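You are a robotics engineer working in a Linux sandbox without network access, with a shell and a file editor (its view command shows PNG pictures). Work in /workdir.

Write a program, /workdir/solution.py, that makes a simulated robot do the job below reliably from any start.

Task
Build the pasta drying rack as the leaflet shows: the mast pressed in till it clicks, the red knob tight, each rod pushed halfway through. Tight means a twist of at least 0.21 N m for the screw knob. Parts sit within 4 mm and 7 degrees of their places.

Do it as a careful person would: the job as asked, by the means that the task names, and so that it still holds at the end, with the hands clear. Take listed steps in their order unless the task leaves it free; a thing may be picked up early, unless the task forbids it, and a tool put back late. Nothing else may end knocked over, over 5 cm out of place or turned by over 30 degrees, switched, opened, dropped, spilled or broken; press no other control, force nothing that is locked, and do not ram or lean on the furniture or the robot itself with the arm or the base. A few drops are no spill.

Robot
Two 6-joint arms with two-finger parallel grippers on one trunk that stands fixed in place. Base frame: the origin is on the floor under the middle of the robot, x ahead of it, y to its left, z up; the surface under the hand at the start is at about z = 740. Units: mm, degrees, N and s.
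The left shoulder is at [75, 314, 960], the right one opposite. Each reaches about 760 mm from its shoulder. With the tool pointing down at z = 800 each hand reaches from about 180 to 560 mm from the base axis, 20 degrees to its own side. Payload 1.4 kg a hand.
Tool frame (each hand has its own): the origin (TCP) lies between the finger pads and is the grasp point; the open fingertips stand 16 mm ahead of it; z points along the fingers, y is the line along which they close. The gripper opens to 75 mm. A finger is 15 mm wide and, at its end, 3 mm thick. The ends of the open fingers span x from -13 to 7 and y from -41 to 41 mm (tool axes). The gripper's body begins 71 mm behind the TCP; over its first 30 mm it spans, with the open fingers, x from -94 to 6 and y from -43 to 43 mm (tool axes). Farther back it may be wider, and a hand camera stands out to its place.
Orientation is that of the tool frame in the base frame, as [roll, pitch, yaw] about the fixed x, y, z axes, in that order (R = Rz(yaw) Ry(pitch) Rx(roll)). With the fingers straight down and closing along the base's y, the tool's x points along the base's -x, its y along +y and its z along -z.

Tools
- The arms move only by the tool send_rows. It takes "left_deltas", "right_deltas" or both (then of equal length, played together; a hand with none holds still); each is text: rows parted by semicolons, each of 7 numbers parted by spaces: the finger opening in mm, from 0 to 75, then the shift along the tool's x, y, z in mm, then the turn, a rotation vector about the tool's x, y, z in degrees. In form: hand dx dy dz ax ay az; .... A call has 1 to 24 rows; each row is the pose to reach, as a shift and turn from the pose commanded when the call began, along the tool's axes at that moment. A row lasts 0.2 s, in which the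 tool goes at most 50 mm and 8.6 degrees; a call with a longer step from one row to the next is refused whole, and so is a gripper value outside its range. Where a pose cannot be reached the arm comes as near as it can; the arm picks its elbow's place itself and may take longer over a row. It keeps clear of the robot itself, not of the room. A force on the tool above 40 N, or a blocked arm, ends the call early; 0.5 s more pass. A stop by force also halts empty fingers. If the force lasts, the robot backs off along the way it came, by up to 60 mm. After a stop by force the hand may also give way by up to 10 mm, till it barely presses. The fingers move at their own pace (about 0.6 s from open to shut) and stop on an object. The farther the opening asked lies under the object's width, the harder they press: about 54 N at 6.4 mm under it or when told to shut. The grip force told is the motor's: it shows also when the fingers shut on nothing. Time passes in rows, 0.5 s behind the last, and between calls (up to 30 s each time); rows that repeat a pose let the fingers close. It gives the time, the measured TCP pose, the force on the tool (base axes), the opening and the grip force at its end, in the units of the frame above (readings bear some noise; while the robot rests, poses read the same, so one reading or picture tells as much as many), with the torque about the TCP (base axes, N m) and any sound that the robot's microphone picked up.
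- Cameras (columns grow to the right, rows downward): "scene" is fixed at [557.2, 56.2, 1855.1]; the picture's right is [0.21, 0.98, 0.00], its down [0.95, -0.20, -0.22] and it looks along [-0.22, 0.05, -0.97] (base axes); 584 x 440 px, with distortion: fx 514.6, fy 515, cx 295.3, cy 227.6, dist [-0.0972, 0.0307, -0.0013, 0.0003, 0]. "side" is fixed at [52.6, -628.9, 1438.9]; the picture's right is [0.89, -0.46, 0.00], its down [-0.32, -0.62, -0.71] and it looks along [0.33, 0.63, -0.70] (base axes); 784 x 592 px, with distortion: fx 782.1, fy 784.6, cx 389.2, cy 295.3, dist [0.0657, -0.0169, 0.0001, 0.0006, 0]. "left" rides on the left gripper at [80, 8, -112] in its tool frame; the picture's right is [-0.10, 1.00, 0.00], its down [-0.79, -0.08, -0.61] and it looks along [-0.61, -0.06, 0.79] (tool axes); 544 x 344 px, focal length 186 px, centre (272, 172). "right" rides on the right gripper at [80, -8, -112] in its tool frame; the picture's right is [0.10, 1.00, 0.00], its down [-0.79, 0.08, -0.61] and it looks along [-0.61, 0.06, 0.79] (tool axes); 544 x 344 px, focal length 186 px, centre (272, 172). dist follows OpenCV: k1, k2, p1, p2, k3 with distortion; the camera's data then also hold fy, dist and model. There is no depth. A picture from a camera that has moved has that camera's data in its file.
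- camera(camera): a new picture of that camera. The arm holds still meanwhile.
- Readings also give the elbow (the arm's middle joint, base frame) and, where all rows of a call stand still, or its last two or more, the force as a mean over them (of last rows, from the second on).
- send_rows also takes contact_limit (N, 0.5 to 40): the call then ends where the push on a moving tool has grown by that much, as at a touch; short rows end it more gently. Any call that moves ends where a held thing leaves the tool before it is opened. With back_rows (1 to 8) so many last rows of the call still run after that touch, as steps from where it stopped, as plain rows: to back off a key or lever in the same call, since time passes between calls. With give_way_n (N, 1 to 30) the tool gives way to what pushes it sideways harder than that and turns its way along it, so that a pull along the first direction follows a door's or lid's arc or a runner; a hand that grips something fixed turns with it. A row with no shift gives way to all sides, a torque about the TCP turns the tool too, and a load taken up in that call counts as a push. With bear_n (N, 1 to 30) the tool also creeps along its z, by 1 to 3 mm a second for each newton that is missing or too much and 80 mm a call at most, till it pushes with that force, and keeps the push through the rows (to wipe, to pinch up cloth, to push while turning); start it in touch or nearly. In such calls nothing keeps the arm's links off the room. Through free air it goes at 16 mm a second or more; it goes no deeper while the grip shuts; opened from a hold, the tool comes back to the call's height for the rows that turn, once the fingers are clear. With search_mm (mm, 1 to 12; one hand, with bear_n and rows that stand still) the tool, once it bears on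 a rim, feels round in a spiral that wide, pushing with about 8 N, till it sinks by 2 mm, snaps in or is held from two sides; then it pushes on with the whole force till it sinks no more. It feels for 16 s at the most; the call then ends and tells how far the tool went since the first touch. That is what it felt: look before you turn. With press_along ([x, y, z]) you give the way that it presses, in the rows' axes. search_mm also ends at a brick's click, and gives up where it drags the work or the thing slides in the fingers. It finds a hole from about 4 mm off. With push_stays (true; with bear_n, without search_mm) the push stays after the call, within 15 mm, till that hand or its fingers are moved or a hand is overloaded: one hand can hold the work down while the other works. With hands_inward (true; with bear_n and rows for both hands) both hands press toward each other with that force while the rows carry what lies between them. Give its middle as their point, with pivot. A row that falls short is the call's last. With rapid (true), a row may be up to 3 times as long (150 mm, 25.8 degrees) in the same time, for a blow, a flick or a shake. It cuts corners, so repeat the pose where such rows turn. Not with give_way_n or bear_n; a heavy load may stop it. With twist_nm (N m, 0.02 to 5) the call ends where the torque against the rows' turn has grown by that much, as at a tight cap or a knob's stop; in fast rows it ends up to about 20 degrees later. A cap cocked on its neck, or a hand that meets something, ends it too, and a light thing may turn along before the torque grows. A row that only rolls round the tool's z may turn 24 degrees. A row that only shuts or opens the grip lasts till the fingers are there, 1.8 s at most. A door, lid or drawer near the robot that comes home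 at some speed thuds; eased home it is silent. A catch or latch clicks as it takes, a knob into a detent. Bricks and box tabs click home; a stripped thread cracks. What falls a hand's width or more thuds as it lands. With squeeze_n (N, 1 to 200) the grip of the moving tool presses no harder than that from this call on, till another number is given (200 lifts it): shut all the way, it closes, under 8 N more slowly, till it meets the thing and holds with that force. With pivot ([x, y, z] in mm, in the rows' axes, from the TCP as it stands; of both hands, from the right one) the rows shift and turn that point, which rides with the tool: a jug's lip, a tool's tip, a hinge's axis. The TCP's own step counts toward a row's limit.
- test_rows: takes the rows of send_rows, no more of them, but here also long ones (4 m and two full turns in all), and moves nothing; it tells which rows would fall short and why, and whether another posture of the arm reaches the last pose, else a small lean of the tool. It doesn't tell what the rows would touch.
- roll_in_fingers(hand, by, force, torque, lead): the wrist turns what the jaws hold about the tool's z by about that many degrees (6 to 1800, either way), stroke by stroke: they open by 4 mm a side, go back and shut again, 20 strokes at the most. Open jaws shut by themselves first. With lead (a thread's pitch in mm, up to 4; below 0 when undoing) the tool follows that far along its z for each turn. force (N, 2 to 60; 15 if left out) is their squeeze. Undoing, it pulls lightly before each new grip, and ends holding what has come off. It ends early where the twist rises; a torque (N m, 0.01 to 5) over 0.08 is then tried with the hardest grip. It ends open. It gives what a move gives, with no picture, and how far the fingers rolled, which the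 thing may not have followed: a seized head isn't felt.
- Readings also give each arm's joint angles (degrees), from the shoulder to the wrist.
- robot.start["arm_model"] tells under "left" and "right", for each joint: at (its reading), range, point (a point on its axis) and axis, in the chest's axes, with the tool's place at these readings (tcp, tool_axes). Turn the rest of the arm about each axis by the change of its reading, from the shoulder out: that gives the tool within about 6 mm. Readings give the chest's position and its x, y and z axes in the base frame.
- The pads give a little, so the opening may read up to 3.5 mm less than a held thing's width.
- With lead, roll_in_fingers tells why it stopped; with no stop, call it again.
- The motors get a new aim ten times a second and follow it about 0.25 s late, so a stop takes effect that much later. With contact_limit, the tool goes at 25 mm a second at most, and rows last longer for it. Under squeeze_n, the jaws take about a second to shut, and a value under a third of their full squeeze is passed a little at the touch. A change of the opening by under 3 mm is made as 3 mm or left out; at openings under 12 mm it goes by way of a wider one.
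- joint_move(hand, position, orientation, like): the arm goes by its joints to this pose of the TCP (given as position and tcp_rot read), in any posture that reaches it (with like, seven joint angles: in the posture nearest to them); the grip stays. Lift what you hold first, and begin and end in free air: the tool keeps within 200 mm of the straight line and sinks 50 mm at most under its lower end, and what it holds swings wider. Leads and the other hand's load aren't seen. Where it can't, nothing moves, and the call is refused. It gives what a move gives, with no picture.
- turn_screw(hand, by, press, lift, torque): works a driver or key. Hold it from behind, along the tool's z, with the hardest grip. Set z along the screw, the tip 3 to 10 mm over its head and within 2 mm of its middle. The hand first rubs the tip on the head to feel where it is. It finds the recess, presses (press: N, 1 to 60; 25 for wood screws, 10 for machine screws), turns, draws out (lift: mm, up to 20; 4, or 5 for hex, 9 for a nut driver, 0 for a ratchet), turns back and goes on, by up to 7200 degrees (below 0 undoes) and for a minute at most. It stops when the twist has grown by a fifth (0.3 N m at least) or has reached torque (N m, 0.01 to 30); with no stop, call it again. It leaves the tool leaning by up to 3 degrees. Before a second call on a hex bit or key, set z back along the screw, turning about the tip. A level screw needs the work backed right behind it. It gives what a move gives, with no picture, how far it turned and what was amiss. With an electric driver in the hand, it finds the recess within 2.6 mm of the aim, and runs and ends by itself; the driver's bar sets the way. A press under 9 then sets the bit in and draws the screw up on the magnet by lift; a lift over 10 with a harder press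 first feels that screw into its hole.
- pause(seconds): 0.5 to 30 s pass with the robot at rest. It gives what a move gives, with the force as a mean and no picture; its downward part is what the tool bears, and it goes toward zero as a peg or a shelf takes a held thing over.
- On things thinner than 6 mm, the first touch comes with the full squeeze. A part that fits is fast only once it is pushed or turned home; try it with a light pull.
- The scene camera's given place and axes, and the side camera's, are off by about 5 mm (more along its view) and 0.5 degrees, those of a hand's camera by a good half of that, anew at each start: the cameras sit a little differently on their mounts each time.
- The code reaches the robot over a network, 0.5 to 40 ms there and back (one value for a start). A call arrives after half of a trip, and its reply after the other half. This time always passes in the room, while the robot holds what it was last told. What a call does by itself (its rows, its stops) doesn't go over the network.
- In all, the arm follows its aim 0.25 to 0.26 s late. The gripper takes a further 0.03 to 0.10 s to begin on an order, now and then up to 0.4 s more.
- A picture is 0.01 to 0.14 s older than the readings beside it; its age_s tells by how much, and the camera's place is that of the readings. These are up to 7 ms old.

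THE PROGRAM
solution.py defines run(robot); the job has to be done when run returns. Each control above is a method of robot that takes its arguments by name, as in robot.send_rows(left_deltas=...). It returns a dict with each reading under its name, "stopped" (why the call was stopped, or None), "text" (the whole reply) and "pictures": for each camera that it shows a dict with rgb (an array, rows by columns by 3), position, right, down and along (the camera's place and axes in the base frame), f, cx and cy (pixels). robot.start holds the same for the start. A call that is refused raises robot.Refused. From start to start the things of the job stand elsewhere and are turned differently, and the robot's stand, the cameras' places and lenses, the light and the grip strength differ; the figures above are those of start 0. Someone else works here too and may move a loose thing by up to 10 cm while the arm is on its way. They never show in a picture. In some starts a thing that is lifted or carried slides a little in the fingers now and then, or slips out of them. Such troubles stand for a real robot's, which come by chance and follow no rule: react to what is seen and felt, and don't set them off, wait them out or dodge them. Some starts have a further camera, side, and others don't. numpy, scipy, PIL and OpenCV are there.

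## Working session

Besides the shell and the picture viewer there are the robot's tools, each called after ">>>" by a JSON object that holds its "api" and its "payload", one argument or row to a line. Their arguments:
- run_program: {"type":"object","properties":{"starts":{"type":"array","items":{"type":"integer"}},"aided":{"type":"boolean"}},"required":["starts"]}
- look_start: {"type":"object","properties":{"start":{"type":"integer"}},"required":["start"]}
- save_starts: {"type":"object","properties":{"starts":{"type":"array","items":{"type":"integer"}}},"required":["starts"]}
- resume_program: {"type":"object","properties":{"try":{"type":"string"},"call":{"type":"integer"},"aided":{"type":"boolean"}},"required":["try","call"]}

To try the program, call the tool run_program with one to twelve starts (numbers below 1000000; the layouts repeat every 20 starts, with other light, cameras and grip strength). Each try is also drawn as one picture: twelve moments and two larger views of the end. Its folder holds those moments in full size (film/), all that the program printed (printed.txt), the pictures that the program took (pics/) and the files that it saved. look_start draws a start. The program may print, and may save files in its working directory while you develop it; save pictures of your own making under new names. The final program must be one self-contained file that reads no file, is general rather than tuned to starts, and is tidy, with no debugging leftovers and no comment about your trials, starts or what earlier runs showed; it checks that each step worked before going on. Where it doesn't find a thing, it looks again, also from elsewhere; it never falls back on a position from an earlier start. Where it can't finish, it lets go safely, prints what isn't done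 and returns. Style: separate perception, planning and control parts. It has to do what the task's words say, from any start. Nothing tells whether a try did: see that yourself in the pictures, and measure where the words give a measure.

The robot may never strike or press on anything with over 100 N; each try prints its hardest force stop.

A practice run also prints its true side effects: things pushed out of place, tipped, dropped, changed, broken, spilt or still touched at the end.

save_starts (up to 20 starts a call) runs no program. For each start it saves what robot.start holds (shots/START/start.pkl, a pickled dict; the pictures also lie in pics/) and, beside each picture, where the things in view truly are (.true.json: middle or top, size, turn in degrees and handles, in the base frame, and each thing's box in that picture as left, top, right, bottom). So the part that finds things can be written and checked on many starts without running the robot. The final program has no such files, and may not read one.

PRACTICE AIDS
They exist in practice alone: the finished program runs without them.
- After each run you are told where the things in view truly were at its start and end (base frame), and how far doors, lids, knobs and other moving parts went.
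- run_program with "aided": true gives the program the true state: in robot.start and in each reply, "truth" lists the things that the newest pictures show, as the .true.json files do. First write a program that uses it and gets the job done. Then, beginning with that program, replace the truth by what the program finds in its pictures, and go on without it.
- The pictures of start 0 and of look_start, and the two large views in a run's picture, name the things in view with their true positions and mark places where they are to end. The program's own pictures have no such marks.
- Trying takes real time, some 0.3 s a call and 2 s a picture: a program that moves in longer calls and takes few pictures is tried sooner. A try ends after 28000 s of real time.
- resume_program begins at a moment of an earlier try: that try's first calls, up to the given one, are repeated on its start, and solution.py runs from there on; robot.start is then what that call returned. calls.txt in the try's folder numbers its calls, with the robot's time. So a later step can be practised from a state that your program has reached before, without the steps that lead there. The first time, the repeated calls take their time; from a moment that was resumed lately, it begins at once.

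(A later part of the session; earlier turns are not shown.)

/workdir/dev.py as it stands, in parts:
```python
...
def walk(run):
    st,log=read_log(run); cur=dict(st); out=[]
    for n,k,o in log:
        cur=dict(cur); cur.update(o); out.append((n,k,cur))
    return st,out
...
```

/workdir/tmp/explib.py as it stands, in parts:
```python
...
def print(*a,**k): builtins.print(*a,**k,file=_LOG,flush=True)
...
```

```bash
cd /workdir && cat src/i_bench.py
```

```text
# =====================================================================================
# Perception: keeping track of the table and of the parts
# =====================================================================================

GRIPPED_SIGMA = np.array([0.8, 0.3, 0.8, 0.4, 1.2, 0.4])
SLID_SIGMA = np.array([5, 0.3, 5, 0.4, 6, 0.4])


def sees(found, *bodies, least=10):
    """Whether some picture shows the bodies where they are thought to be."""
    return any(share > 0.6 and count >= least for share, count in (edges.support(*bodies) for edges in found))


class Bench:
    """What is known of the table and the parts, kept up to date from pictures."""

    def __init__(self, rig):
        self.rig, self.estimator = rig, rig.estimator
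        self.table = self.leaflet = self.rest = None
        self.parts, self.lies, self.astray = [], {}, set()

    @property
    def fittings(self):
        return [body for body in (self.leaflet, self.rest) if body]

    @property
    def known(self):
        return [part for part in self.parts if not any(part is lost or part.rides_on(lost) for lost in self.astray)]

    @property
    def missing(self):
        """The kinds of the parts that have to be sought."""
        found = collections.Counter(part.kind for part in self.parts if part not in self.astray)
        return list((collections.Counter(KIT) - found).elements())

    def loose(self, kind):
        return [part for part in self.lies if part.kind == kind]

    def with_riders(self, base):
        return [base] + [part for part in self.parts if part.rides_on(base)]

    @property
    def rack(self):
        """The foot and all that is on it; nothing if the foot has to be sought."""
        return [part for foot in self.loose("foot") for part in self.with_riders(foot)]

    def room(self, arm, without=(), other_arm=True, also=()):
        other = self.rig.other(arm)
        bodies = [part for part in self.parts if part not in (arm.held, *without) and (other_arm or part is not other.held)]
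        bodies += [STAND, *furniture(self.table), *self.fittings, *also]
        return Room(arm.hand, bodies + arm_bodies(other.hand) * other_arm)

    def rooms(self):
        """Each arm's room, with the other arm out of the way."""
        return [self.room(arm, other_arm=False) for arm in self.rig.arms.values()]

    def lay(self, part, lie, pose, sigma=LYING_SIGMA):
        """From now on the part lies on the table, at about the pose."""
        middle, axes = place(pose, part.shape.middle), pose[:3, :3] @ lie.pose[:3, :3].T
        pose = lie.at(*middle[:2], heading(axes[:, 0]))
        self.estimator.restart(part, pose, sigma, axes=shift(*middle))
        self.lies[part] = lie
        self.astray.discard(part)

    def unsettle(self, part, distance, angle):
        """A lying part may have slid and turned by about so much."""
        self.estimator.loosen(part, (distance, distance, 0, 0, 0, angle), shift(*part.middle))

    def jolt(self, distance, angle):
        """The rack may have been pushed by about so much."""
        for foot in self.loose("foot"):
            self.unsettle(foot, distance, angle)

    def lose(self, part):
        """The part is not where it was thought to be. It stays there as an obstacle till it is found."""
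        self.estimator.hand_over(part, None)
        self.lies.pop(part, None)
        self.astray.add(part)

    def _fit(self, pictures, unsure=(), guide=0, gone=0.0):
        """Fits all that is known to the pictures. The unsure bodies are first sought widely in the guiding picture."""
        estimator, bodies = self.estimator, self.known
        others = bodies + self.fittings[:1]
        for picture in pictures:
            blurs = {body: estimator.vagueness(picture, body) for body in bodies if body not in unsure}
            vague = [body for body, blur in blurs.items() if blur > 2.5]
            if 2 * len(vague) > np.count_nonzero(list(blurs.values())):
                gone = gone + estimator.scatter(picture, vague, others, (7, 4, 2.5, 1.5), caution=0.001)
        if unsure:
            gone = gone + estimator.scatter(pictures[guide], list(unsure), others)
        return estimator.fit(pictures, bodies, others, gone=gone)

    def _fit_with_rack(self, pictures, unsure):
        """Like _fit. Where the rack fits badly, it is also tried whether it has been pushed away."""
        memory, found, rack = self.estimator.remember(), self._fit(pictures, unsure), self.rack
        if not rack or rack[0] in unsure or not any(share < 0.65 and count > 30 for share, count in (edges.support(*rack) for edges in found)):
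            return found

        def pushed(guide):
            self.estimator.recall(memory)
            if guide is None:
                return self._fit(pictures, unsure)
            self.jolt(5, 5)
            return self._fit(pictures, [*unsure, *rack], guide)

        worths = {None: evidence(found, rack) + 10, **{guide: evidence(pushed(guide), rack) for guide in range(len(pictures))}}
        note('  rack pushed?', np.array(list(worths.values())))  # dev
        return pushed(max(worths, key=worths.get))

    def observe_held(self, part, pictures):
        """Like observe, for a part that may have slid or swung between the fingers."""
        estimator, hand, memory, trials = self.estimator, part.parent, self.estimator.remember(), []
        swings = (10, -10) if part.shape.size.max() < 50 else ()
        for guide, swing in [(None, 0), *((k, 0) for k in range(len(pictures))), *((0, swing) for swing in swings)]:
            estimator.recall(memory)
            part.offset = shift(0, 0, 10) @ rot_y(swing) @ shift(0, 0, -10) @ part.offset
            estimator.loosen(part, GRIPPED_SIGMA if guide is None else SLID_SIGMA, hand.pose)
            found = self._fit(pictures, [] if guide is None else [part], guide)
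            trials.append((evidence(found, [part]), part.offset))
        (usual, at_rest), (best, offset) = trials[0], max(trials, key=lambda trial: trial[0])
        moved = np.linalg.norm(place(offset, part.shape.corners) - place(at_rest, part.shape.corners), axis=1).max()
        note('  trials', np.array([trial[0] for trial in trials]), moved)  # dev
        estimator.recall(memory)
        if best > usual + 2.5 and moved > 1.5:
            part.offset = offset
            estimator.loosen(part, SLID_SIGMA / 2, hand.pose)
        else:
            estimator.loosen(part, GRIPPED_SIGMA, hand.pose)
        return self.observe(pictures=pictures)

    def observe(self, *names, pictures=None, unsure=()):
        """Takes pictures and fits all that is known to them. Gives the edges of those that fit; loses parts that don't."""
        pictures = pictures or [self.rig.picture(name) for name in names]
        estimator = self.estimator
        while pictures and self.known:
            memory = estimator.remember()
            found = self._fit_with_rack(pictures, unsure)
            for edges in found:  # dev
                show(edges, estimator)  # dev
            poor = [edges for edges in found if len(edges) and edges.support()[0] < 0.45]
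            strays = {part for edges in found if edges not in poor for part in self.lies if edges.belies(part)}
            if not poor and not strays:
                return found
            note('poor', len(poor), 'strays', [p.kind for p in strays])  # dev
            estimator.recall(memory)
            pictures = [edges.picture for edges in found if edges not in poor]
            for part in strays:
                self.lose(part)
            unsure = [body for body in unsure if body in self.known]
        return []

    def foresee(self, arm, angles, joint, postures, cameras):
        """For each posture of the other arm: how unsure the cameras would leave the part of a joint, with the arm at angles."""
        estimator, watcher, doubts = self.estimator, self.rig.other(arm), []
        bodies = [body for body in self.known if np.linalg.norm(body.middle[:2] - joint.base.middle[:2]) < 200 or body is joint.part]

        def imagine(one, posture, names):
            estimator.fade(one.hand, 90)
            one.hand.set_motors(one.hand.motors_for(posture))
            for name in names:
                estimator.foreseen(self.rig.screened(self.rig.blanks[name]), bodies, self.known)

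        present = estimator.remember()
        estimator.loosen(joint.part, GRIPPED_SIGMA * 2, arm.hand.pose)
        imagine(arm, angles, [arm.side])
        ready = estimator.remember()
        for posture in postures:
            imagine(watcher, posture, cameras)
            variances = np.diag(self.doubt(joint))
            doubts.append(np.sqrt(variances @ (1, 1, 0.1, 0.2, 0.2, 0.2 * (joint.part.kind not in ROUND))))
            estimator.recall(ready)
        estimator.recall(present)
        return np.array(doubts)

    def doubt(self, joint):
        """The covariance of the part's nose as seen from the base part, in the part's axes."""
        return self.estimator.doubt(joint.part, joint.base, joint.part.pose @ shift(*joint.nose))

    def review(self, edges):
        """Loses the lying parts that fit a close picture badly and may have been mistaken: the small brown ones, or for missing ones."""
        materials = {BROWN, *(SHAPES[kind].material for kind in self.missing)} - {MARBLE}
        for part in [part for part in self.lies if part.shape.material in materials]:
            share, count = edges.support(part)
            if 0.2 < share < 0.7 and count >= 25:
                note('reviewed', part.kind, share, count)  # dev
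                self.lose(part)

    def _seek_rack(self, picture, foot):
        """Tries the foot, with all that rides on it, where it was and at places round about."""
        estimator, rack, start = self.estimator, self.with_riders(foot), foot.pose
        memory, best = estimator.remember(), (0.75, None)
        for x, y, yaw in [(0, 0, 0), *itertools.product((0, -60, 60), (0, -60, 60), (0, -25, 25))]:
            self.lay(foot, table_lies("foot")[0], shift(x, y, 0) @ start @ rot_z(yaw), LYING_SIGMA * (3, 3, 1, 1, 1, 1))
            gone = estimator.scatter(picture, [foot], rack, (10, 6, 4)) + estimator.scatter(picture, rack, self.known)
            share, count = estimator.fit([picture], rack, self.known, gone=gone)[0].support()
            best = max(best, (share * (count > 80), foot.pose), key=lambda trial: trial[0])
            estimator.recall(memory)
            if best[0] > 0.88:
                break
        self.lose(foot)
        if best[1] is not None:
            self.lay(foot, table_lies("foot")[0], best[1])
            self._fit([picture])
            note('found the rack', foot.middle, best[0])  # dev

    def search(self, picture, window=WHOLE_TABLE, any_lie=False):
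        """Looks for the missing parts in a picture, and fits those that it finds."""
        for foot in [part for part in self.astray if len(self.with_riders(part)) > 1]:
            self._seek_rack(picture, foot)
        known, fresh = self.known + self.fittings, []
        for body, lie in find_parts(picture, self.missing, known, window, any_lie):
            part = min((part for part in self.astray if part.kind == body.kind), default=body,
                       key=lambda part: np.linalg.norm(part.middle - body.middle))
            if part is body:
                self.parts.append(part)
            turns = [body.pose @ rot_z(yaw) for yaw in (range(0, 360, 90) if part.kind == "foot" else (0,))]
            self.lay(part, lie, max(turns, key=lambda pose: pose[:3, 0] @ part.pose[:3, 0]), LYING_SIGMA * (3, 3, 1, 1, 1, 1))
            fresh.append(part)
            note('found', part.kind, part.middle, lie.usual)  # dev
        if fresh:
            show(self.estimator.fit([picture], fresh, known + fresh, (3, 2))[0], self.estimator)  # dev only
            self.estimator.fit([picture], fresh, known + fresh, (3, 2))  # final only
        rods = [rod for rod in self.loose("rod") if self.lies[rod].usual]
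        if len(rods) == KIT.count("rod"):
            middle = np.mean([rod.middle for rod in rods], axis=0)
            self.rest = Body("rod rest", shift(*middle[:2], TABLE_Z) @ rot_z(heading(rods[0].pose[:3, 2]) + 90))

    def map_table(self, picture):
        """Notes the table's edges and the leaflet."""
        view = TopView(picture, [])
        span = view.table_span()
        if span is not None:
            self.table = span if self.table is None else np.array([np.minimum(self.table[0], span[0]),
                                                                   np.maximum(self.table[1], span[1])])
            self.leaflet = view.leaflet(self.table) or self.leaflet
```

```bash
cd /workdir && python3 - <<'EOF'
import cv2, numpy as np
ims=[cv2.imread(f'runs/028_start94/fit/{n}_left.jpg') for n in ('0020','0026','0038','0044')]
cv2.imwrite('tmp/v.png',cv2.resize(np.vstack([np.hstack(ims[:2]),np.hstack(ims[2:])]),None,fx=0.75,fy=0.75,interpolation=cv2.INTER_AREA))
EOF
grep -n "def support" -B2 -A14 src/d_vision.py; grep -n "def belies" -A14 src/d_vision.py
```

```text
234-        return self.outline & (self.material != STEEL) & np.isin(self.owner, numbers)
235-
236:    def support(self, *bodies):
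237-        """The share of the bodies' (or of all) outline samples that lie on a fitting edge, and how many such samples there are."""
238-        mine = self._outline_of(bodies)
239-        return ((self.misses(0.7)[1][mine] > 0.1).mean(), int(mine.sum())) if mine.any() else (0.0, 0)
240-
241-    def belies(self, body):
242-        """Whether the table top shows where the body is thought to be."""
243-        (share, count), mine = self.support(body), self._outline_of([body])
244-        if share >= 0.4 or count < 16 or np.ptp(self.pixels[mine], axis=0).max() < 12:
245-            return False
246-        return lookup(self.picture.likeness(MAT), (self.pixels - 2 * self.normal)[mine, None]).mean() > 0.3
247-
248-
249-def evidence(found, bodies):
250-    """How well the edges that were found bear out the bodies' poses: about the number of samples for them less those against."""
241:    def belies(self, body):
242-        """Whether the table top shows where the body is thought to be."""
243-        (share, count), mine = self.support(body), self._outline_of([body])
244-        if share >= 0.4 or count < 16 or np.ptp(self.pixels[mine], axis=0).max() < 12:
245-            return False
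246-        return lookup(self.picture.likeness(MAT), (self.pixels - 2 * self.normal)[mine, None]).mean() > 0.3
247-
248-
249-def evidence(found, bodies):
250-    """How well the edges that were found bear out the bodies' poses: about the number of samples for them less those against."""
251-    total = 0.0
252-    for edges, body in itertools.product(found, bodies):
253-        if len(edges) and body in edges.bodies:
254-            mine = (edges.owner == edges.bodies.index(body)) & (edges.material != STEEL)
255-            hits = np.minimum(edges.misses(0.6)[1] / np.where(edges.outline, 0.25, 0.12), 1)
```

View /workdir/tmp/v.png

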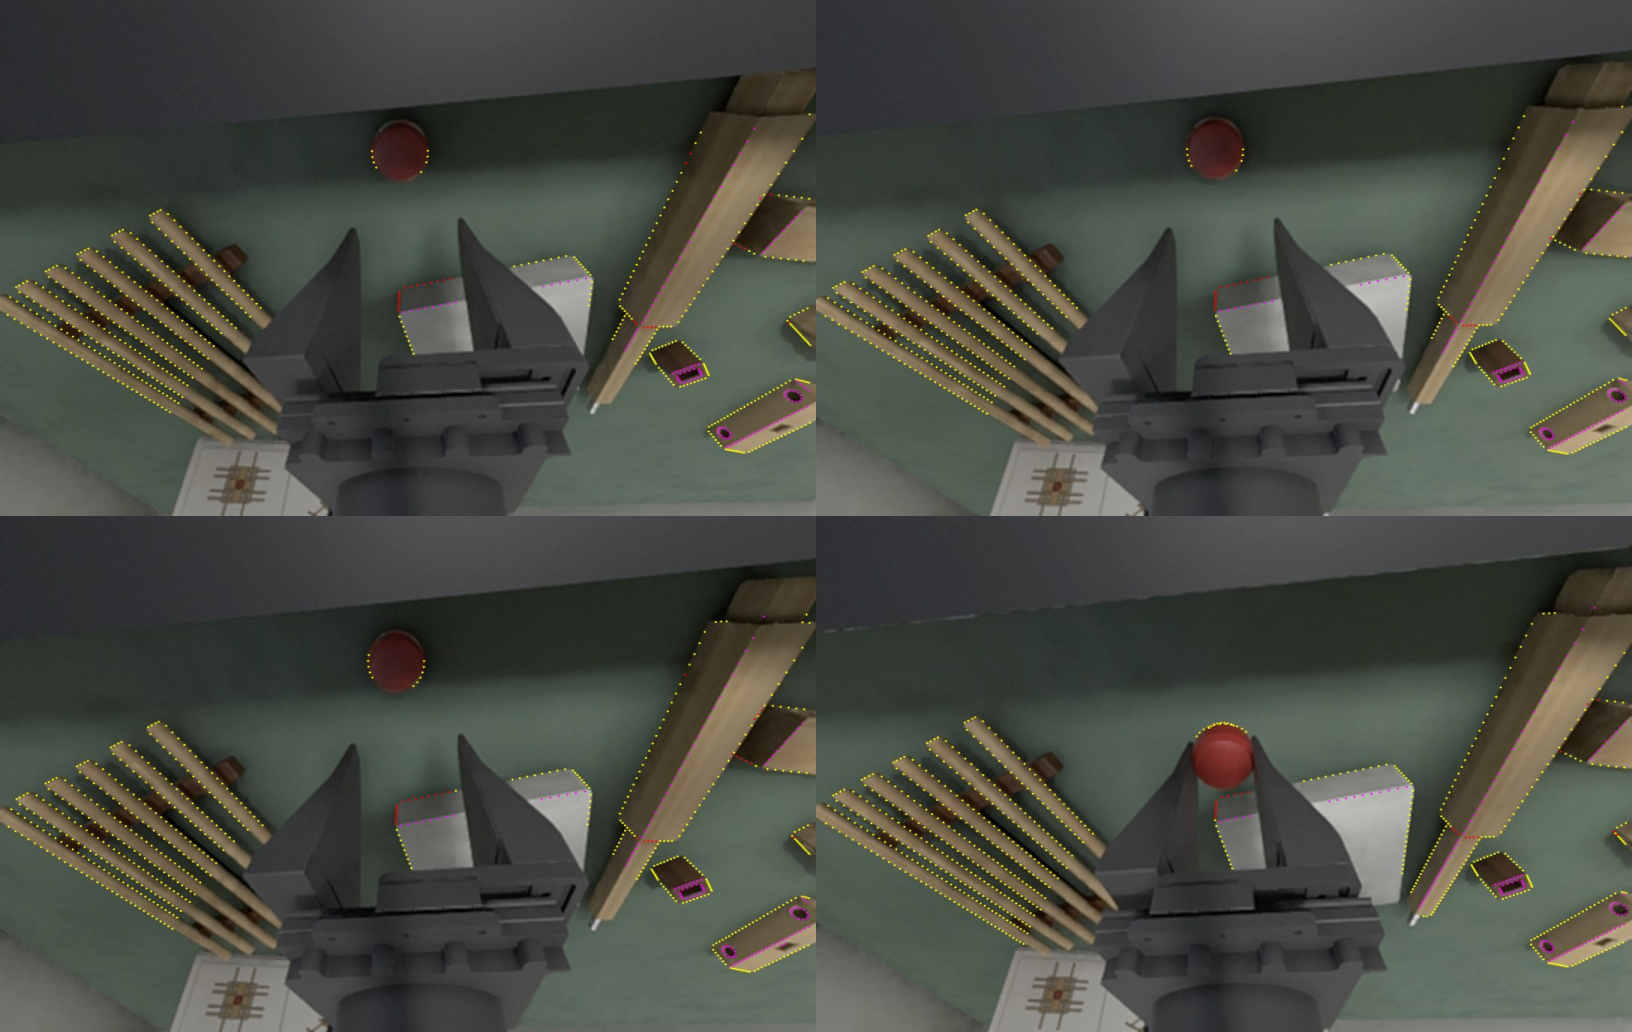

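```bash
cd /workdir && sed -n 1,140p src/f_room.py
```

```text
# =====================================================================================
# Planning: clearances and paths
# =====================================================================================

FAR = 30.0
TRANSIT_MARGIN = 12.0


def load_balls(body, pose):
    """Balls round a body, which is at the pose in the tool frame."""
    balls = []
    for solid in body.shape.solids:
        half = np.ptp(solid.corners, axis=0) / 2
        way, radius = np.eye(3)[half.argmax()] * half.max(), np.hypot(*np.sort(half)[:2])
        count = int(np.clip(2 * half.max() / radius, 2, 22))
        ends = place(pose, [solid.middle - way * (1 - 1 / count), solid.middle + way * (1 - 1 / count)])
        balls.append(chain((*ends[0], radius), (*ends[1], radius), count))
    return np.vstack(balls)


def furniture(table):
    """The table, and a wall at each of its three far edges."""
    (front, right), (back, left) = table
    top = Shape(MAT).add_solid(box((front - 10, 2000), both(2000), (TABLE_Z - 200, TABLE_Z)))
    walls = Shape(MAT).add_solid(box((back - 10, 2000), both(2000), (0, 2000)))
    walls.add_solid(box(both(2000), (-2000, right - 10), (0, 2000))).add_solid(box((front, 2000), (left + 30, 2000), (0, 930)))
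    return [Body("table", np.eye(4), shape=top), Body("walls", np.eye(4), shape=walls)]


class Room:
    """What one arm has to keep clear of, as things stand at one moment."""

    def __init__(self, hand, bodies):
        self.hand, self.bodies, self.solids = hand, list(bodies), []
        for body in bodies:
            pose = body.pose
            back, grow = inverse(pose), {"hand": 12.0, "link": 12.0, "stand": 8.0}.get(body.kind, 0.0)
            self.solids += [(body, place(pose, solid.middle), solid.radius + grow, solid.planes @ back - (0, 0, 0, grow))
                            for solid in body.shape.solids]

    def without(self, bodies, also=()):
        return Room(self.hand, [body for body in self.bodies if body not in bodies] + list(also))

    def gap(self, balls):
        """The least gap between balls and all but the table."""
        return min(((planes[:, :3] @ balls[:, :3].T + planes[:, 3:]).max(0) - balls[:, 3]).min()
                   for body, _, _, planes in self.solids if body.kind != "table")

    def clearance(self, angles, opening, load=(), touch=(), floor=True):
        """For each posture the least gap, less an allowance for the bulky parts.

        The load may meet what is in touch. Without floor, the fingertips and the load may meet the table.
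        """
        angles = np.reshape(angles, (-1, 6))
        if len(angles) > 300:
            return np.concatenate([self.clearance(part, opening, load, touch, floor) for part in np.array_split(angles, 2)])
        middles, radii = arm_balls(self.hand, np.nan_to_num(angles), opening, load)
        number = np.arange(len(radii))
        first_link = len(radii) - sum(len(balls) for balls in LINK_BALLS.values())
        is_load, is_link = (number >= first_link - len(load)) & (number < first_link), number >= first_link
        upper_arm = is_link & (number < first_link + len(LINK_BALLS[1]))
        is_tip = (number < FINGER_BALLS) & (radii < 4.2)
        radii = radii + np.where(is_link, 8, np.where(is_load | (number < FINGER_BALLS), 0, 2))
        gaps, squares = np.full(middles.shape[:2], FAR), (middles ** 2).sum(-1)
        low, high = middles.min((0, 1)), middles.max((0, 1))
        for body, middle, radius, planes in self.solids:
            if np.linalg.norm(middle - np.clip(middle, low, high)) < radius + FAR + radii.max():
                near = squares - 2 * middles @ middle + middle @ middle < (radius + radii + FAR) ** 2
                near[:, (is_load & (body in touch)) | (upper_arm & (body is STAND))] = False
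                if body.kind == "table" and not floor:
                    near[:, is_load | is_tip] = False
                near = np.nonzero(near)
                gaps[near] = np.minimum(gaps[near], (planes[:, :3] @ middles[near].T + planes[:, 3:]).max(0) - radii[near[1]])
        far_out = is_load | ((number < first_link - len(load)) & (number >= first_link - len(load) - 3))
        for mine, own in ((far_out, is_link), ((number < first_link) & (number % 3 == 0), upper_arm)):
            between = np.linalg.norm(middles[:, mine, None] - middles[:, None, own], axis=-1) - radii[own]
            gaps[:, mine] = np.minimum(gaps[:, mine], between.min(-1) - radii[mine] + TRANSIT_MARGIN)
        gaps = np.min([gaps.min(1), *((travel(angles, barred) - 30) / 2 for barred in self.hand.barred)], axis=0)
        return np.where(np.isnan(angles).any(1), -99.0, gaps)

    def path(self, start, goal, opening, load=()):
        """Postures from start to goal, between which the joints can go straight; None if none is found.

        Near its ends the path may be as tight as they are. A narrower one is taken only if there is no wide one.
        """
        ends = np.array([start, goal])
        gaps, leeway = self.clearance(ends, opening, load), min(self.hand.leeway(ends).min(), 3) - 0.1
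        poses = self.hand.pose_at(ends)
        hints = np.vstack([*map(self.hand.angles_for, (shift(0, 0, 70) @ poses, poses @ shift(0, 0, -70), shift(0, 0, 150) @ poses)),
                           ends - (0, 15, 5, 0, 0, 0), ends - (0, 35, -10, 0, 0, 0), [np.r_[end[0], FOLDED[1:]] for end in ends]])

        def free(postures, margin, least, rise):
            needed = np.minimum(margin, (least + rise * travel(postures[:, None], ends)).min(1))
            return (self.clearance(postures, opening, load) >= needed) & (self.hand.leeway(postures) > leeway)

        for demands in ((TRANSIT_MARGIN, gaps - 1, 0.1), (8, np.minimum(gaps - 1, 0.6 * gaps), 0.03)) if gaps[1] > -3 else ():
            tree = Tree(ends, lambda postures: free(postures, *demands))
            route = tree.join(hints[self.hand.leeway(hints) > 3])
            if route is not None:
                return tree.shortened(route)
        return None


class Tree:
    """Free postures that grow out from the two ends of a path till they can be joined."""

    def __init__(self, ends, free):
        self.nodes, self.parents, self.roots, self.free = ends, [0, 1], np.array([0, 1]), free

    def passable(self, a, b):
        postures = np.linspace(a, b, int(travel(a, b) / 10) + 2)
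        return all(self.free(part).all() for part in (postures[len(postures) // 16::max(len(postures) // 8, 1)], postures))

    def grow(self, root, targets, reach):
        """Goes from the nearest nodes toward the targets, as far as the way is free."""
        mine = np.flatnonzero(self.roots == root)
        nearest = mine[travel(targets[:, None], self.nodes[mine]).argmin(1)]
        starts = self.nodes[nearest]
        shares = np.minimum(np.arange(10, reach + 1, 10)[:, None] / (travel(starts, targets) + 1e-6), 1)
        lines = starts + shares[..., None] * (targets - starts)
        steps = np.minimum.accumulate(self.free(lines.reshape(-1, 6)).reshape(shares.shape)).sum(0)
        grown = np.flatnonzero(steps)
        self.nodes = np.vstack([self.nodes, lines[steps[grown] - 1, grown]])
        self.parents, self.roots = self.parents + list(nearest[grown]), np.r_[self.roots, [root] * len(grown)]

    def branch(self, node):
        return [self.nodes[node]] + (self.branch(self.parents[node]) if node > 1 else [])

    def join(self, hints):
        rng, blocked = np.random.default_rng(0), np.zeros((2, 2))
        for number in range(25):
            blocked = np.pad(blocked, (0, len(self.nodes) - len(blocked)))
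            lengths = travel(self.nodes[:, None], self.nodes) + np.where(self.roots[:, None] < self.roots, blocked, np.inf)
            for _ in range(min(8, np.isfinite(lengths).sum())):
                a, b = np.unravel_index(lengths.argmin(), lengths.shape)
                if self.passable(self.nodes[a], self.nodes[b]):
                    return np.array(self.branch(a)[::-1] + self.branch(b))
                for costs in (lengths, blocked):
```

```bash
cd /workdir && sed -n 1,260p src/g_grasps.py
```

```text
# =====================================================================================
# Planning: grips, and where a gripped part can be taken
# =====================================================================================

HOVER, RISE = 45.0, 28.0
TILTS = np.array([-44, -35, -25, -15, -5, 5, 15, 22, 29, 35, 40, 45, 50, 55])
HOPELESS = -50


def tool_axes(azimuth, tilt):
    """The tool pointing down, then leaning by tilt so that it points toward the azimuth."""
    return rot_z(azimuth) @ rot_y(180 - tilt)


def bearing(side, point):
    """The direction from a shoulder to a point."""
    return heading(point[:2] - SHOULDERS[side][:2, 3])


def stations(body):
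    """Where a lying part may be gripped: (way along it from its middle, drawback)."""
    upright = abs(body.pose[2, 2]) > 0.7
    if body.kind == "mast":
        return [(z - MAST_LENGTH / 2, abs(z - 140) / 25) for z in (45, 75, 105, 130, 150)]
    if body.kind == "rod":
        return [(s * sign, drawback) for s, drawback in ((0, 0), (45, 1), (56, 0), (105, 2), (116, 4)) for sign in (1, -1)][1:]
    if body.kind in BLOCK_LENGTH:
        end = BLOCK_LENGTH[body.kind] / 2
        return [(s * sign, s / 30) for s in sorted({0, 16, 26, 34, end - 8}) for sign in ((1, -1) if s else (1,))]
    return [(0, 0)] if upright or body.kind == "spacer" else [(1, 0)]


class Grips(collections.namedtuple("Grips", "poses widths worths")):
    """Tool poses in a part's frame, with the part's width between the fingers and what each grip is worth."""

    def only(self, chosen):
        return Grips(*(column[chosen] for column in self))

    def rated(self, merits):
        return Grips(self.poses, self.widths, self.worths + merits).only(self.worths + merits > HOPELESS)


def grips_from_above(body):
    """Ways to grip a lying part."""
    pose, size = body.pose, body.shape.size
    corners, upright = place(pose, body.shape.corners), abs(pose[2, 2]) > 0.7
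    along = pose[:3, 0 if upright or body.kind in BLOCK_LENGTH else 2]
    step = 180 if not upright or body.kind in BLOCK_LENGTH else 90 if body.kind == "spacer" else 15
    top = corners[:, 2].max() - TABLE_Z
    depth = {"rod": max(top - 15, 1.5), "collar": 1.3, "knob": 7.0}.get(body.kind, 3.5)
    rows = []
    for azimuth, (way, drawback), tilt in itertools.product(heading(along) + np.arange(0, 360, step), stations(body), TILTS):
        axes = tool_axes(azimuth, tilt)
        corner = np.clip(tilt / 4 - 1.5, -9, 6)
        sunk = -min(place(axes, [(6 - corner, 0, 0), (-9 - corner, 0, 0)])[:, 2])
        for height in (depth, top - 10) if not -30 < tilt < 50 and top - 10 > depth + 4 else (depth,):
            tip = np.r_[(body.middle + way * along)[:2], TABLE_Z + height + sunk]
            width = size[np.abs(axes[:3, 1] @ pose[:3, :3]).argmax()]
            rows.append((shift(*tip) @ axes @ shift(-corner, 0, -16), width, -drawback - 4 * (height > depth)))
    tools, widths, worths = map(np.array, zip(*rows))
    return Grips(inverse(pose) @ tools, widths, worths)


def open_width(width):
    return min(MAX_OPENING, width + (22 if width > 20 else 13))


class Destination:
    """Where a part is to go: for each variant, the poses that it passes, from hovering to seated.

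    It has to be carried through the least of them; it may meet what is in touch.
    """

    def __init__(self, poses, touch=(), least=None, worths=None, base=None):
        self.base, self.touch = base or Frame(shift()), list(touch)
        self.local = inverse(self.base.pose) @ np.asarray(poses)
        self.least = self.local.shape[1] if least is None else least
        self.worths = np.zeros(len(self.local)) if worths is None else np.asarray(worths)

    @property
    def poses(self):
        return self.base.pose @ self.local

    def ease(self, hand, angles):
        """What each row of the arm's postures is worth."""
        return -0.7 * slackness(angles[:, -1])


Plan = collections.namedtuple("Plan", "score side grip width variant reached")


def best_of(plans):
    return max(filter(None, plans), default=None, key=lambda plan: plan.score)


def merit(leeway, clearance):
    """What the room left to the joints (degrees) and round the arm (mm) is worth."""
    worth = -20 * np.exp(-leeway / 6) - 16 * np.exp(-np.clip(clearance, 0, None) / 5)
    return np.where((leeway > 1.5) & (clearance > 0), worth, 2 * HOPELESS)


def merits_along(room, tools, opening):
    """For each row of tool poses, how well the empty hand can go through them."""
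    angles = room.hand.angles_for(tools)
    leeway, clearance = room.hand.leeway(angles).min(1), np.full(len(tools), -1.0)
    if (leeway > 1.5).any():
        clearance[leeway > 1.5] = room.clearance(angles[leeway > 1.5], opening, floor=False).reshape(-1, tools.shape[1]).min(1)
    return merit(leeway, clearance) - 0.7 * slackness(angles[:, 0])


def way_up(tools):
    """The three poses by which a hand leaves the table: straight up at first, then also away from the robot's stand."""
    hovers = shift(0, 0, HOVER) @ tools
    hovers[..., 0, 3] += np.clip(230 - hovers[..., 0, 3], 0, HOVER)
    return np.stack([tools, shift(0, 0, RISE) @ tools, hovers], -3)


def pick_merits(room, tools, widths):
    """For each tool pose, how well the arm can come down to it and lift a part."""
    merits, widths = np.zeros(len(tools)), np.broadcast_to(widths, len(tools))
    for width in np.unique(widths):
        merits[widths == width] = merits_along(room, way_up(tools[widths == width]), open_width(width))
    return merits


def graspability(rooms, body, gone=(), also=()):
    """What the best grip on a lying part is worth, with some bodies gone and others added."""
    grips = grips_from_above(body)
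    return max((pick_merits(room.without(gone, also), body.pose @ grips.poses, grips.widths) + grips.worths).max() for room in rooms)


def hindrance(rooms, body, neighbours):
    """The neighbour that has to go before the lying part can be gripped well; None if it doesn't depend on them."""
    near = [one for one in neighbours if 0 < np.linalg.norm(one.middle - body.middle) < 220]
    if not near or graspability(rooms, body, near) < max(graspability(rooms, body) + 8, HOPELESS):
        return None
    return max(near, key=lambda one: graspability(rooms, body, [one]) - np.linalg.norm(one.middle - body.middle) / 50)


def best_delivery(room, body, grips, destination, batches=12):
    """The best pair of a grip and a variant of the destination. None if none will do."""
    hand, least = room.hand, destination.least
    angles = hand.angles_for(destination.poses[None] @ grips.poses[:, None, None]).reshape(-1, destination.poses.shape[1], 6)
    grip_of, variant_of = np.divmod(np.arange(len(angles)), len(destination.poses))
    leeway = np.minimum.accumulate(hand.leeway(angles), axis=1)
    worths = grips.worths[grip_of] + destination.worths[variant_of] + destination.ease(hand, angles)
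    hopes = merit(leeway[:, least - 1], FAR) + worths
    order = np.argsort(-hopes)
    best = Plan(1.8 * HOPELESS, *[None] * 5)
    for batch in np.split(order[:100 * batches], range(100, min(len(order), 100 * batches), 100)):
        batch = batch[hopes[batch] > best.score + 0.5]
        if not len(batch):
            break
        clearance = room.clearance(angles[batch, least - 1], grips.widths[grip_of[batch]].max() + 4, floor=False)
        bounds = merit(leeway[batch, least - 1], clearance) + worths[batch]
        for k, bound in sorted(zip(batch, bounds), key=lambda pair: -pair[1])[:25]:
            if bound > best.score + 0.5:
                grip, width = grips.poses[grip_of[k]], grips.widths[grip_of[k]]
                clearance = room.clearance(angles[k], width + 4, load_balls(body, inverse(grip)), destination.touch, False)
                merits = merit(leeway[k], np.minimum.accumulate(clearance))[least - 1:]
                merits = merits - 3.0 * np.arange(len(merits))[::-1] + worths[k]
                if merits.max() > best.score:
                    best = Plan(merits.max(), hand.side, grip, width, variant_of[k], least + merits.argmax())
    return best if best.side else None


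def best_plan(rooms, body, destination):
    """The best way, with either arm, to take a lying part to the destination in one go."""
    grips = grips_from_above(body)
    return best_of(best_delivery(room.without([body]), body, grips.rated(pick_merits(room, body.pose @ grips.poses, grips.widths)),
                                 destination) for room in rooms)


def free_spots(table, bodies):
    """Places on the table that have some room round them."""
    low, high = np.maximum(table[0] + 50, (230, -500)), np.minimum(table[1] - 50, (640, 560))
    spots = np.stack(np.meshgrid(*(np.arange(a, b, 40) for a, b in zip(low, high)), TABLE_Z + 8), -1).reshape(-1, 3)
    gaps = [solid.clearance(place(inverse(body.pose), spots)) for body in bodies if body.kind not in ("table", "walls")
            for solid in body.shape.solids]
    return spots[np.min(gaps, 0) > 45]


def inland(table, body, poses):
    """How far within the table's edges the body would lie at the poses."""
    corners = body.shape.corners @ np.swapaxes(poses[..., :2, :3], -1, -2) + poses[..., None, :2, 3]
    return np.minimum(corners - table[0], table[1] - corners).min((-2, -1))


def onward_offers(room, body, lie, spots, destination, table):
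    """(worth, x, y, yaw) for places from which this arm can take the part to the destination, with flat and with steep grips."""
    sample, offers = body.at(lie.at(0, 0, 0)), []
    grips = grips_from_above(sample)
    lens_heights = (sample.pose @ grips.poses @ (*tool_balls("left", 0)[-1, :3], 1))[:, 2] - TABLE_Z
    grips = grips.rated(merit(90, lens_heights - 19))
    leans = np.digitize(-(sample.pose @ grips.poses)[:, 2, 0], np.sin(np.radians([-30, -10, 25])))
    for plan in filter(None, (best_delivery(room, sample, grips.only(leans == lean), destination, 4) for lean in np.unique(leans))):
        azimuth, offs = heading(-(sample.pose @ plan.grip)[:3, 0]), (0, -30, 30, -65, 65)
        options = [(*spot[:2], bearing(plan.side, spot) + off - azimuth) for spot in spots for off in offs]
        poses = np.array([lie.at(*option) for option in options])
        merits = pick_merits(room, poses @ plan.grip, plan.width) + 2 * HOPELESS * (inland(table, body, poses) < 20)
        best = merits.reshape(len(spots), -1).argmax(1) + len(offs) * np.arange(len(spots))
        offers += sorted((merits[k] + plan.score, *options[k]) for k in best if merits[k] > HOPELESS)[-30:]
    return offers


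def table_lies(kind):
    """The ways for a part to lie on the bare table, the steadiest first."""
    return [lie for lie in LIES if lie.kind == kind and lie.lift == 0]


class Staging(Destination):
    """Places on the table at which a part is to lie in one way."""

    def __init__(self, lie, poses, worths):
        super().__init__(np.stack([shift(0, 0, HOVER) @ poses, poses], 1), worths=worths)
        self.lie = lie


def staging(rooms, body, lie, destination, table, keep_clear=()):
    """Places on the table for a part to wait: best those from which it can go to the destination, then those near them."""
    rooms = [room.without([body], keep_clear) for room in rooms]
    spots = free_spots(table, rooms[0].bodies)
    offers = [offer for room in rooms if destination and len(spots) for offer in onward_offers(room, body, lie, spots, destination, table)]
    if not (offers if destination else len(spots)):
        return None
    offers = sorted(offers, reverse=True)[:120]
    ideal = offers[0][1:3] if offers else (500, 300)
    distances = np.linalg.norm(spots[:, :2] - ideal, axis=1)
    offers += [(-45 * bool(offers) - distances[k] / 25, *spots[k, :2], bearing("left", spots[k]) + off)
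               for k in np.argsort(distances)[::3] for off in np.arange(0, lie.period or 1, 60)]
    alike = [(yaw, rot_z(roll)) for yaw in np.arange(0, 360, lie.period or 90) for roll in range(0, 360, 90 if body.kind == "mast" else 360)]
    poses = np.array([lie.at(x, y, yaw + extra) @ roll for _, x, y, yaw in offers for extra, roll in alike])
    worths, safe = np.repeat([offer[0] for offer in offers], len(alike)), inland(table, body, poses) > 19
    return Staging(lie, poses[safe], worths[safe]) if safe.any() else None


Move = collections.namedtuple("Move", "score part plan places")


def best_move(rooms, body, lying, destination, table, keep_clear=()):
    """The best way to lay a lying part elsewhere. One that has tipped over is righted if that can be done."""
    for lie in table_lies(body.kind)[:1 if lying.usual else None]:
        places = staging(rooms, body, lie, destination, table, keep_clear)
        if plan := places and best_plan(rooms, body, places):
            return Move(plan.score, body, plan, places)
    return None


Drag = collections.namedtuple("Drag", "score side tool way force bumps")


def hooking_tools(body, azimuth):
    """Poses at which the shut fingertips reach toward the azimuth, to just behind a lying part or onto its top.

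    Each comes with the force to bear down with, and with its drawback.
    """
    corners, ahead, rows = place(body.pose, body.shape.corners), rot_z(azimuth)[:2, 0], []
    rim, top = ConvexHull(corners[:, :2]).equations, corners[:, 2].max()
```

```bash
cd /workdir && sed -n 290,400p src/g_grasps.py; grep -n "^STAND\|STAND =" -B3 -A6 src/*.py | head -40; cat > tmp/q9.py <<'EOF'
from dev import *
st,log=walk('028_start94')
for n,k,c in log[76:90]:
    print(n if isinstance(n,str) else n, list(k)[:2], c.get('left_joint angles'), c.get('left_position'), c.get('left_elbow'), c.get('left_contact_force'), [l for l in c['text'].split('\n') if 'reach' in l][:1])
EOF
./py tmp/q9.py | cut -c1-330
```

```text
def viewpoints(room, mount, target, way, count=36):
    """Postures from which the hand's camera looks at the target from all sorts of sides, the likelier ones first."""
    hand = room.hand
    axes = np.array([tool_axes(azimuth, tilt) @ rot_z(roll) for azimuth in range(0, 360, 15) for tilt in range(-30, 106, 15)
                     for roll in (-90, -45, 0, 45, 90)])
    spots = np.array([(15, 0, 60), (25, 0, 100), (20, 0, 160), (40, 0, 230), (35, 75, 30), (35, -75, 30), (20, 100, 80),
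                      (20, -100, 80), (20, 150, 140), (20, -150, 140)])
    angles = hand.angles_for(shift(*target) @ axes[:, None] @ np.array([shift(*-spot) for spot in spots])).reshape(-1, 6)
    angles = np.vstack([hand.angles, angles[hand.leeway(angles) > 6]])
    cameras = hand.pose_at(angles) @ mount
    local, rays = (inverse(cameras) @ (*target, 1))[:, :3], target - cameras[:, :3, 3]
    costs = 2 * np.log(np.linalg.norm(rays, axis=1)) - 0.5 * unit(rays) @ way + 0.3 * np.abs(local[:, :2] / local[:, 2:]).max(1)
    costs += np.minimum(travel(angles, hand.angles), 300) / 1000 + np.exp(-hand.leeway(angles) / 6)
    order = np.argsort(costs)
    order = order[(np.abs(local[order, :2]) < local[order, 2:] * (1.0, 0.62)).all(1)][:2400]
    order = order[room.clearance(angles[order], hand.opening) > TRANSIT_MARGIN + 3] if len(order) else order
    sides = np.round(unit(rays[order]) * 4.5)
    firsts = np.sort(np.unique(sides, axis=0, return_index=True)[1])
    return angles[np.union1d(order[firsts][:count], order[order == 0])]


# =====================================================================================
# Planning: the rack
# =====================================================================================

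STACK = ["short block", "spacer", "medium block", "spacer", "long block", "collar", "knob"]
SEATS = SHOULDER + np.cumsum([0] + [SHAPES[kind].size[2] for kind in STACK[:-1]])
BUILT_RACK = (Shape(WOOD).add_solid(box(both(70), both(70), (0, FOOT_HEIGHT))).add_solid(drum(20, (0, 340)))
              .add_solid(drum(70, (180, 305))))
FIRST_STROKE, KNOB_GRIP, SNAP_FORCE = 60.0, 19.0, 22.0


class Socket(Destination):
    """A destination on or in a base part, which the part first meets this deep before it is home."""

    def __init__(self, base, depth, poses, touch, least=None):
        super().__init__(poses, touch, least, base=base)
        self.depth = depth

    def ease(self, hand, angles):
        return -4 * slackness(angles[:, 1])


class PressFit(Socket):
    """An upright socket that takes a firm push, under which the wrist must not bend too far."""

    def ease(self, hand, angles):
        points, axes = joint_lines(hand.parent.pose @ links(np.nan_to_num(angles[:, -1])))
        bends = np.abs((cross(self.base.middle - points, EZ * SNAP_FORCE / 1000) * axes).sum(-1) / JOINT_STIFFNESS)
        return super().ease(hand, angles) - np.maximum(bends.max(-1) - 10, 0)


def flipped(kind):
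    """The part upside down in the same room."""
    return shift(0, 0, SHAPES[kind].size[2]) @ rot_x(180)


def into_foot(foot):
    heights = FOOT_HEIGHT + np.array([35, 5, -TENON])
    return PressFit(foot, TENON, [[foot.pose @ shift(0, 0, z) @ rot_z(yaw) for z in heights] for yaw in range(0, 360, 90)], [foot])


def onto_mast(mast, level, yaws, touch):
    """Down the mast to a seat. The last stretch may be left to the part's weight if the hand has no room for it."""
    kind, seat = STACK[level], SEATS[level]
    depth = (MAST_LENGTH if seat >= SHAFT_TOP else SHAFT_TOP) - seat
    if kind == "knob":
        steps = [shift(0, 0, MAST_LENGTH + 22), shift(0, 0, seat), shift(0, 0, seat) @ rot_z(-FIRST_STROKE)]
        return Socket(mast, depth, [[mast.pose @ step @ rot_z(yaw) for step in steps] for yaw in yaws], touch)
    last = np.arange(min(45, (SHAFT_TOP - seat - 26) // 15 * 15), 0, -15)
    heights = np.r_[MAST_LENGTH + 22, MAST_LENGTH, max(seat, SHAFT_TOP - 26), seat + last, seat]
    poses = [[mast.pose @ shift(0, 0, z) @ rot_z(yaw) @ flip for z in heights] for yaw in yaws for flip in (shift(), flipped(kind))]
    return Socket(mast, depth, poses, touch, 4)


def rod_hole(block, end):
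    """The frame of a rod hole's middle, with z through it."""
    return block.pose @ shift(end * (BLOCK_LENGTH[block.kind] / 2 - ROD_HOLE_INSET), 0, BLOCK_HEIGHT / 2) @ rot_x(90)


def through_block(block, end, touch):
    """A rod goes halfway through the hole, from either side, either end first and rolled any way."""
    ways = np.array([-ROD_LENGTH - 18 - 25, -ROD_LENGTH - 10, -0.75 * ROD_LENGTH, -ROD_LENGTH / 2])
    poses = [[rod_hole(block, end) @ rot_x(side) @ rot_z(roll) @ shift(0, 0, way) @ flip for way in ways]
             for side in (0, 180) for roll in range(0, 360, 15) for flip in (shift(), flipped("rod"))]
    return Socket(block, ROD_LENGTH / 2 + 18, poses, touch)


class Joint:
    """A part's straight way home, which rides on the base part. Places on it are told by the way that is left.

    The way may be laid aside, along the part's x and y, to feel for the hole.
    """

    def __init__(self, part, socket, plan):
        poses = socket.local[plan.variant]
        self.part, self.base, self.depth, self.start = part, socket.base, socket.depth, poses[0]
        self.aside = np.zeros(2)
        span = (poses[-1] - poses[0])[:3, 3]
        self.length, self.local_way = np.linalg.norm(span), unit(span)
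        self.stop = (poses[-1] - poses[plan.reached - 1])[:3, 3] @ self.local_way
        self.nose = EZ * part.shape.size[2] * (self.start[:3, 2] @ span > 0)

    @property
    def way(self):
        return self.base.pose[:3, :3] @ self.local_way

    @property
    def sideways(self):
src/c_arm.py-188-
src/c_arm.py-189-LINK_SHAPES = {1: Shape(BLACK).add_solid(drum(44, (-115, 300), 8)), 2: Shape(BLACK).add_solid(drum(46, (-20, 280), 8, -55)),
src/c_arm.py-190-               3: Shape(BLACK).add_solid(box((-100, -10), both(34), (0, 108)))}
src/c_arm.py:191:STAND = Body("stand", np.eye(4), shape=Shape(BLACK).add_solid(box((-80, 170), both(425), (792, 850)))
src/c_arm.py-192-             .add_solid(box((-85, -15), both(35), (850, 1400))).add_solid(box((-170, 60), both(120), (1400, 1650)))
src/c_arm.py-193-             .add_solid(box((18, 102), (258, 342), (850, 995))).add_solid(box((18, 102), (-342, -258), (850, 995))))
send_rows ['left_deltas'] [60.0, 11.9, 0.0, 137.5, -19.3, 155.3, 37.6] [359.6, 61.4, 903.1] [97.1, 235.0, 1218.2] [1.6, -2.3, 5.9] []
send_rows ['left_deltas'] [60.8, 12.9, 0.0, 138.0, -21.4, 156.6, 36.5] [357.1, 60.1, 900.7] [97.9, 231.1, 1217.3] [-1.4, 0.1, 15.3] []
send_rows ['left_deltas'] [60.3, 12.5, 0.0, 137.7, -20.0, 155.7, 37.1] [358.4, 60.8, 900.5] [98.0, 233.0, 1217.8] [1.7, -0.3, 13.7] []
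send_rows ['left_deltas'] [60.3, 12.5, 0.0, 137.7, -20.0, 155.7, 37.1] [358.4, 60.8, 900.5] [98.0, 233.0, 1217.8] [1.0, 0.5, 13.9] ["left hand out of reach, approached as far as the arm can: row 1 (row 1: the arm would meet the robot's body; short by 29.0 mm and 7.0 degrees)"]
joint_move ['hand', 'position'] [60.3, 12.2, 0.0, 137.5, -19.8, 156.3, 37.5] [359.4, 61.1, 904.1] [98.1, 234.1, 1218.0] [0.5, -0.9, 1.0] []
joint_move ['hand', 'position'] [60.3, 12.2, 0.0, 137.5, -20.0, 156.2, 37.2] [359.2, 60.5, 904.2] [98.1, 234.1, 1218.0] [1.0, -1.5, 0.2] []
send_rows ['left_deltas'] [60.5, 12.5, 0.0, 137.8, -20.2, 155.6, 36.7] [357.5, 60.0, 900.6] [98.0, 232.9, 1218.1] [1.2, -1.1, 15.6] ["left hand out of reach, approached as far as the arm can: row 3 (row 3: the arm would meet the robot's body; short by 13.0 mm and 3.0 degrees)"]
joint_move ['hand', 'position'] [60.5, 12.3, 0.0, 137.6, -20.1, 156.4, 37.4] [358.7, 60.3, 903.7] [97.2, 234.0, 1217.9] [-1.0, 0.3, 2.2] []
joint_move ['hand', 'position'] [60.4, 12.2, 0.0, 137.6, -20.1, 156.4, 37.3] [359.0, 60.6, 904.0] [97.2, 234.0, 1217.9] [-0.4, -0.9, 1.7] []
send_rows ['left_deltas'] [60.4, 12.5, 0.0, 137.8, -20.4, 155.7, 36.6] [358.0, 60.4, 900.4] [98.1, 233.0, 1217.9] [-0.5, 0.8, 16.2] ["left hand out of reach, approached as far as the arm can: row 3 (row 3: the arm would meet the robot's body; short by 5.0 mm and 1.0 degrees)"]
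joint_move ['hand', 'position'] [60.4, 12.3, 0.0, 137.6, -20.4, 156.3, 37.1] [358.7, 60.5, 903.8] [98.0, 234.0, 1218.1] [0.2, 1.3, 1.8] []
joint_move ['hand', 'position'] [60.4, 12.3, 0.0, 137.6, -20.4, 156.3, 37.1] [358.8, 60.5, 904.0] [98.0, 234.0, 1218.1] [-0.8, 0.6, 0.9] []
send_rows ['left_deltas'] [60.5, 12.7, 0.0, 138.1, -21.1, 155.6, 36.4] [357.5, 60.2, 899.6] [97.9, 232.1, 1218.1] [0.5, -0.7, 16.2] ["left hand out of reach, approached as far as the arm can: row 3 (row 3: the arm would meet the robot's body; short by 18.0 mm and 4.0 degrees)"]
joint_move ['hand', 'position'] [60.5, 12.4, 0.0, 137.8, -20.8, 156.3, 37.0] [358.5, 60.4, 902.6] [98.2, 233.1, 1218.0] [-1.7, -2.1, 0.7] []
```

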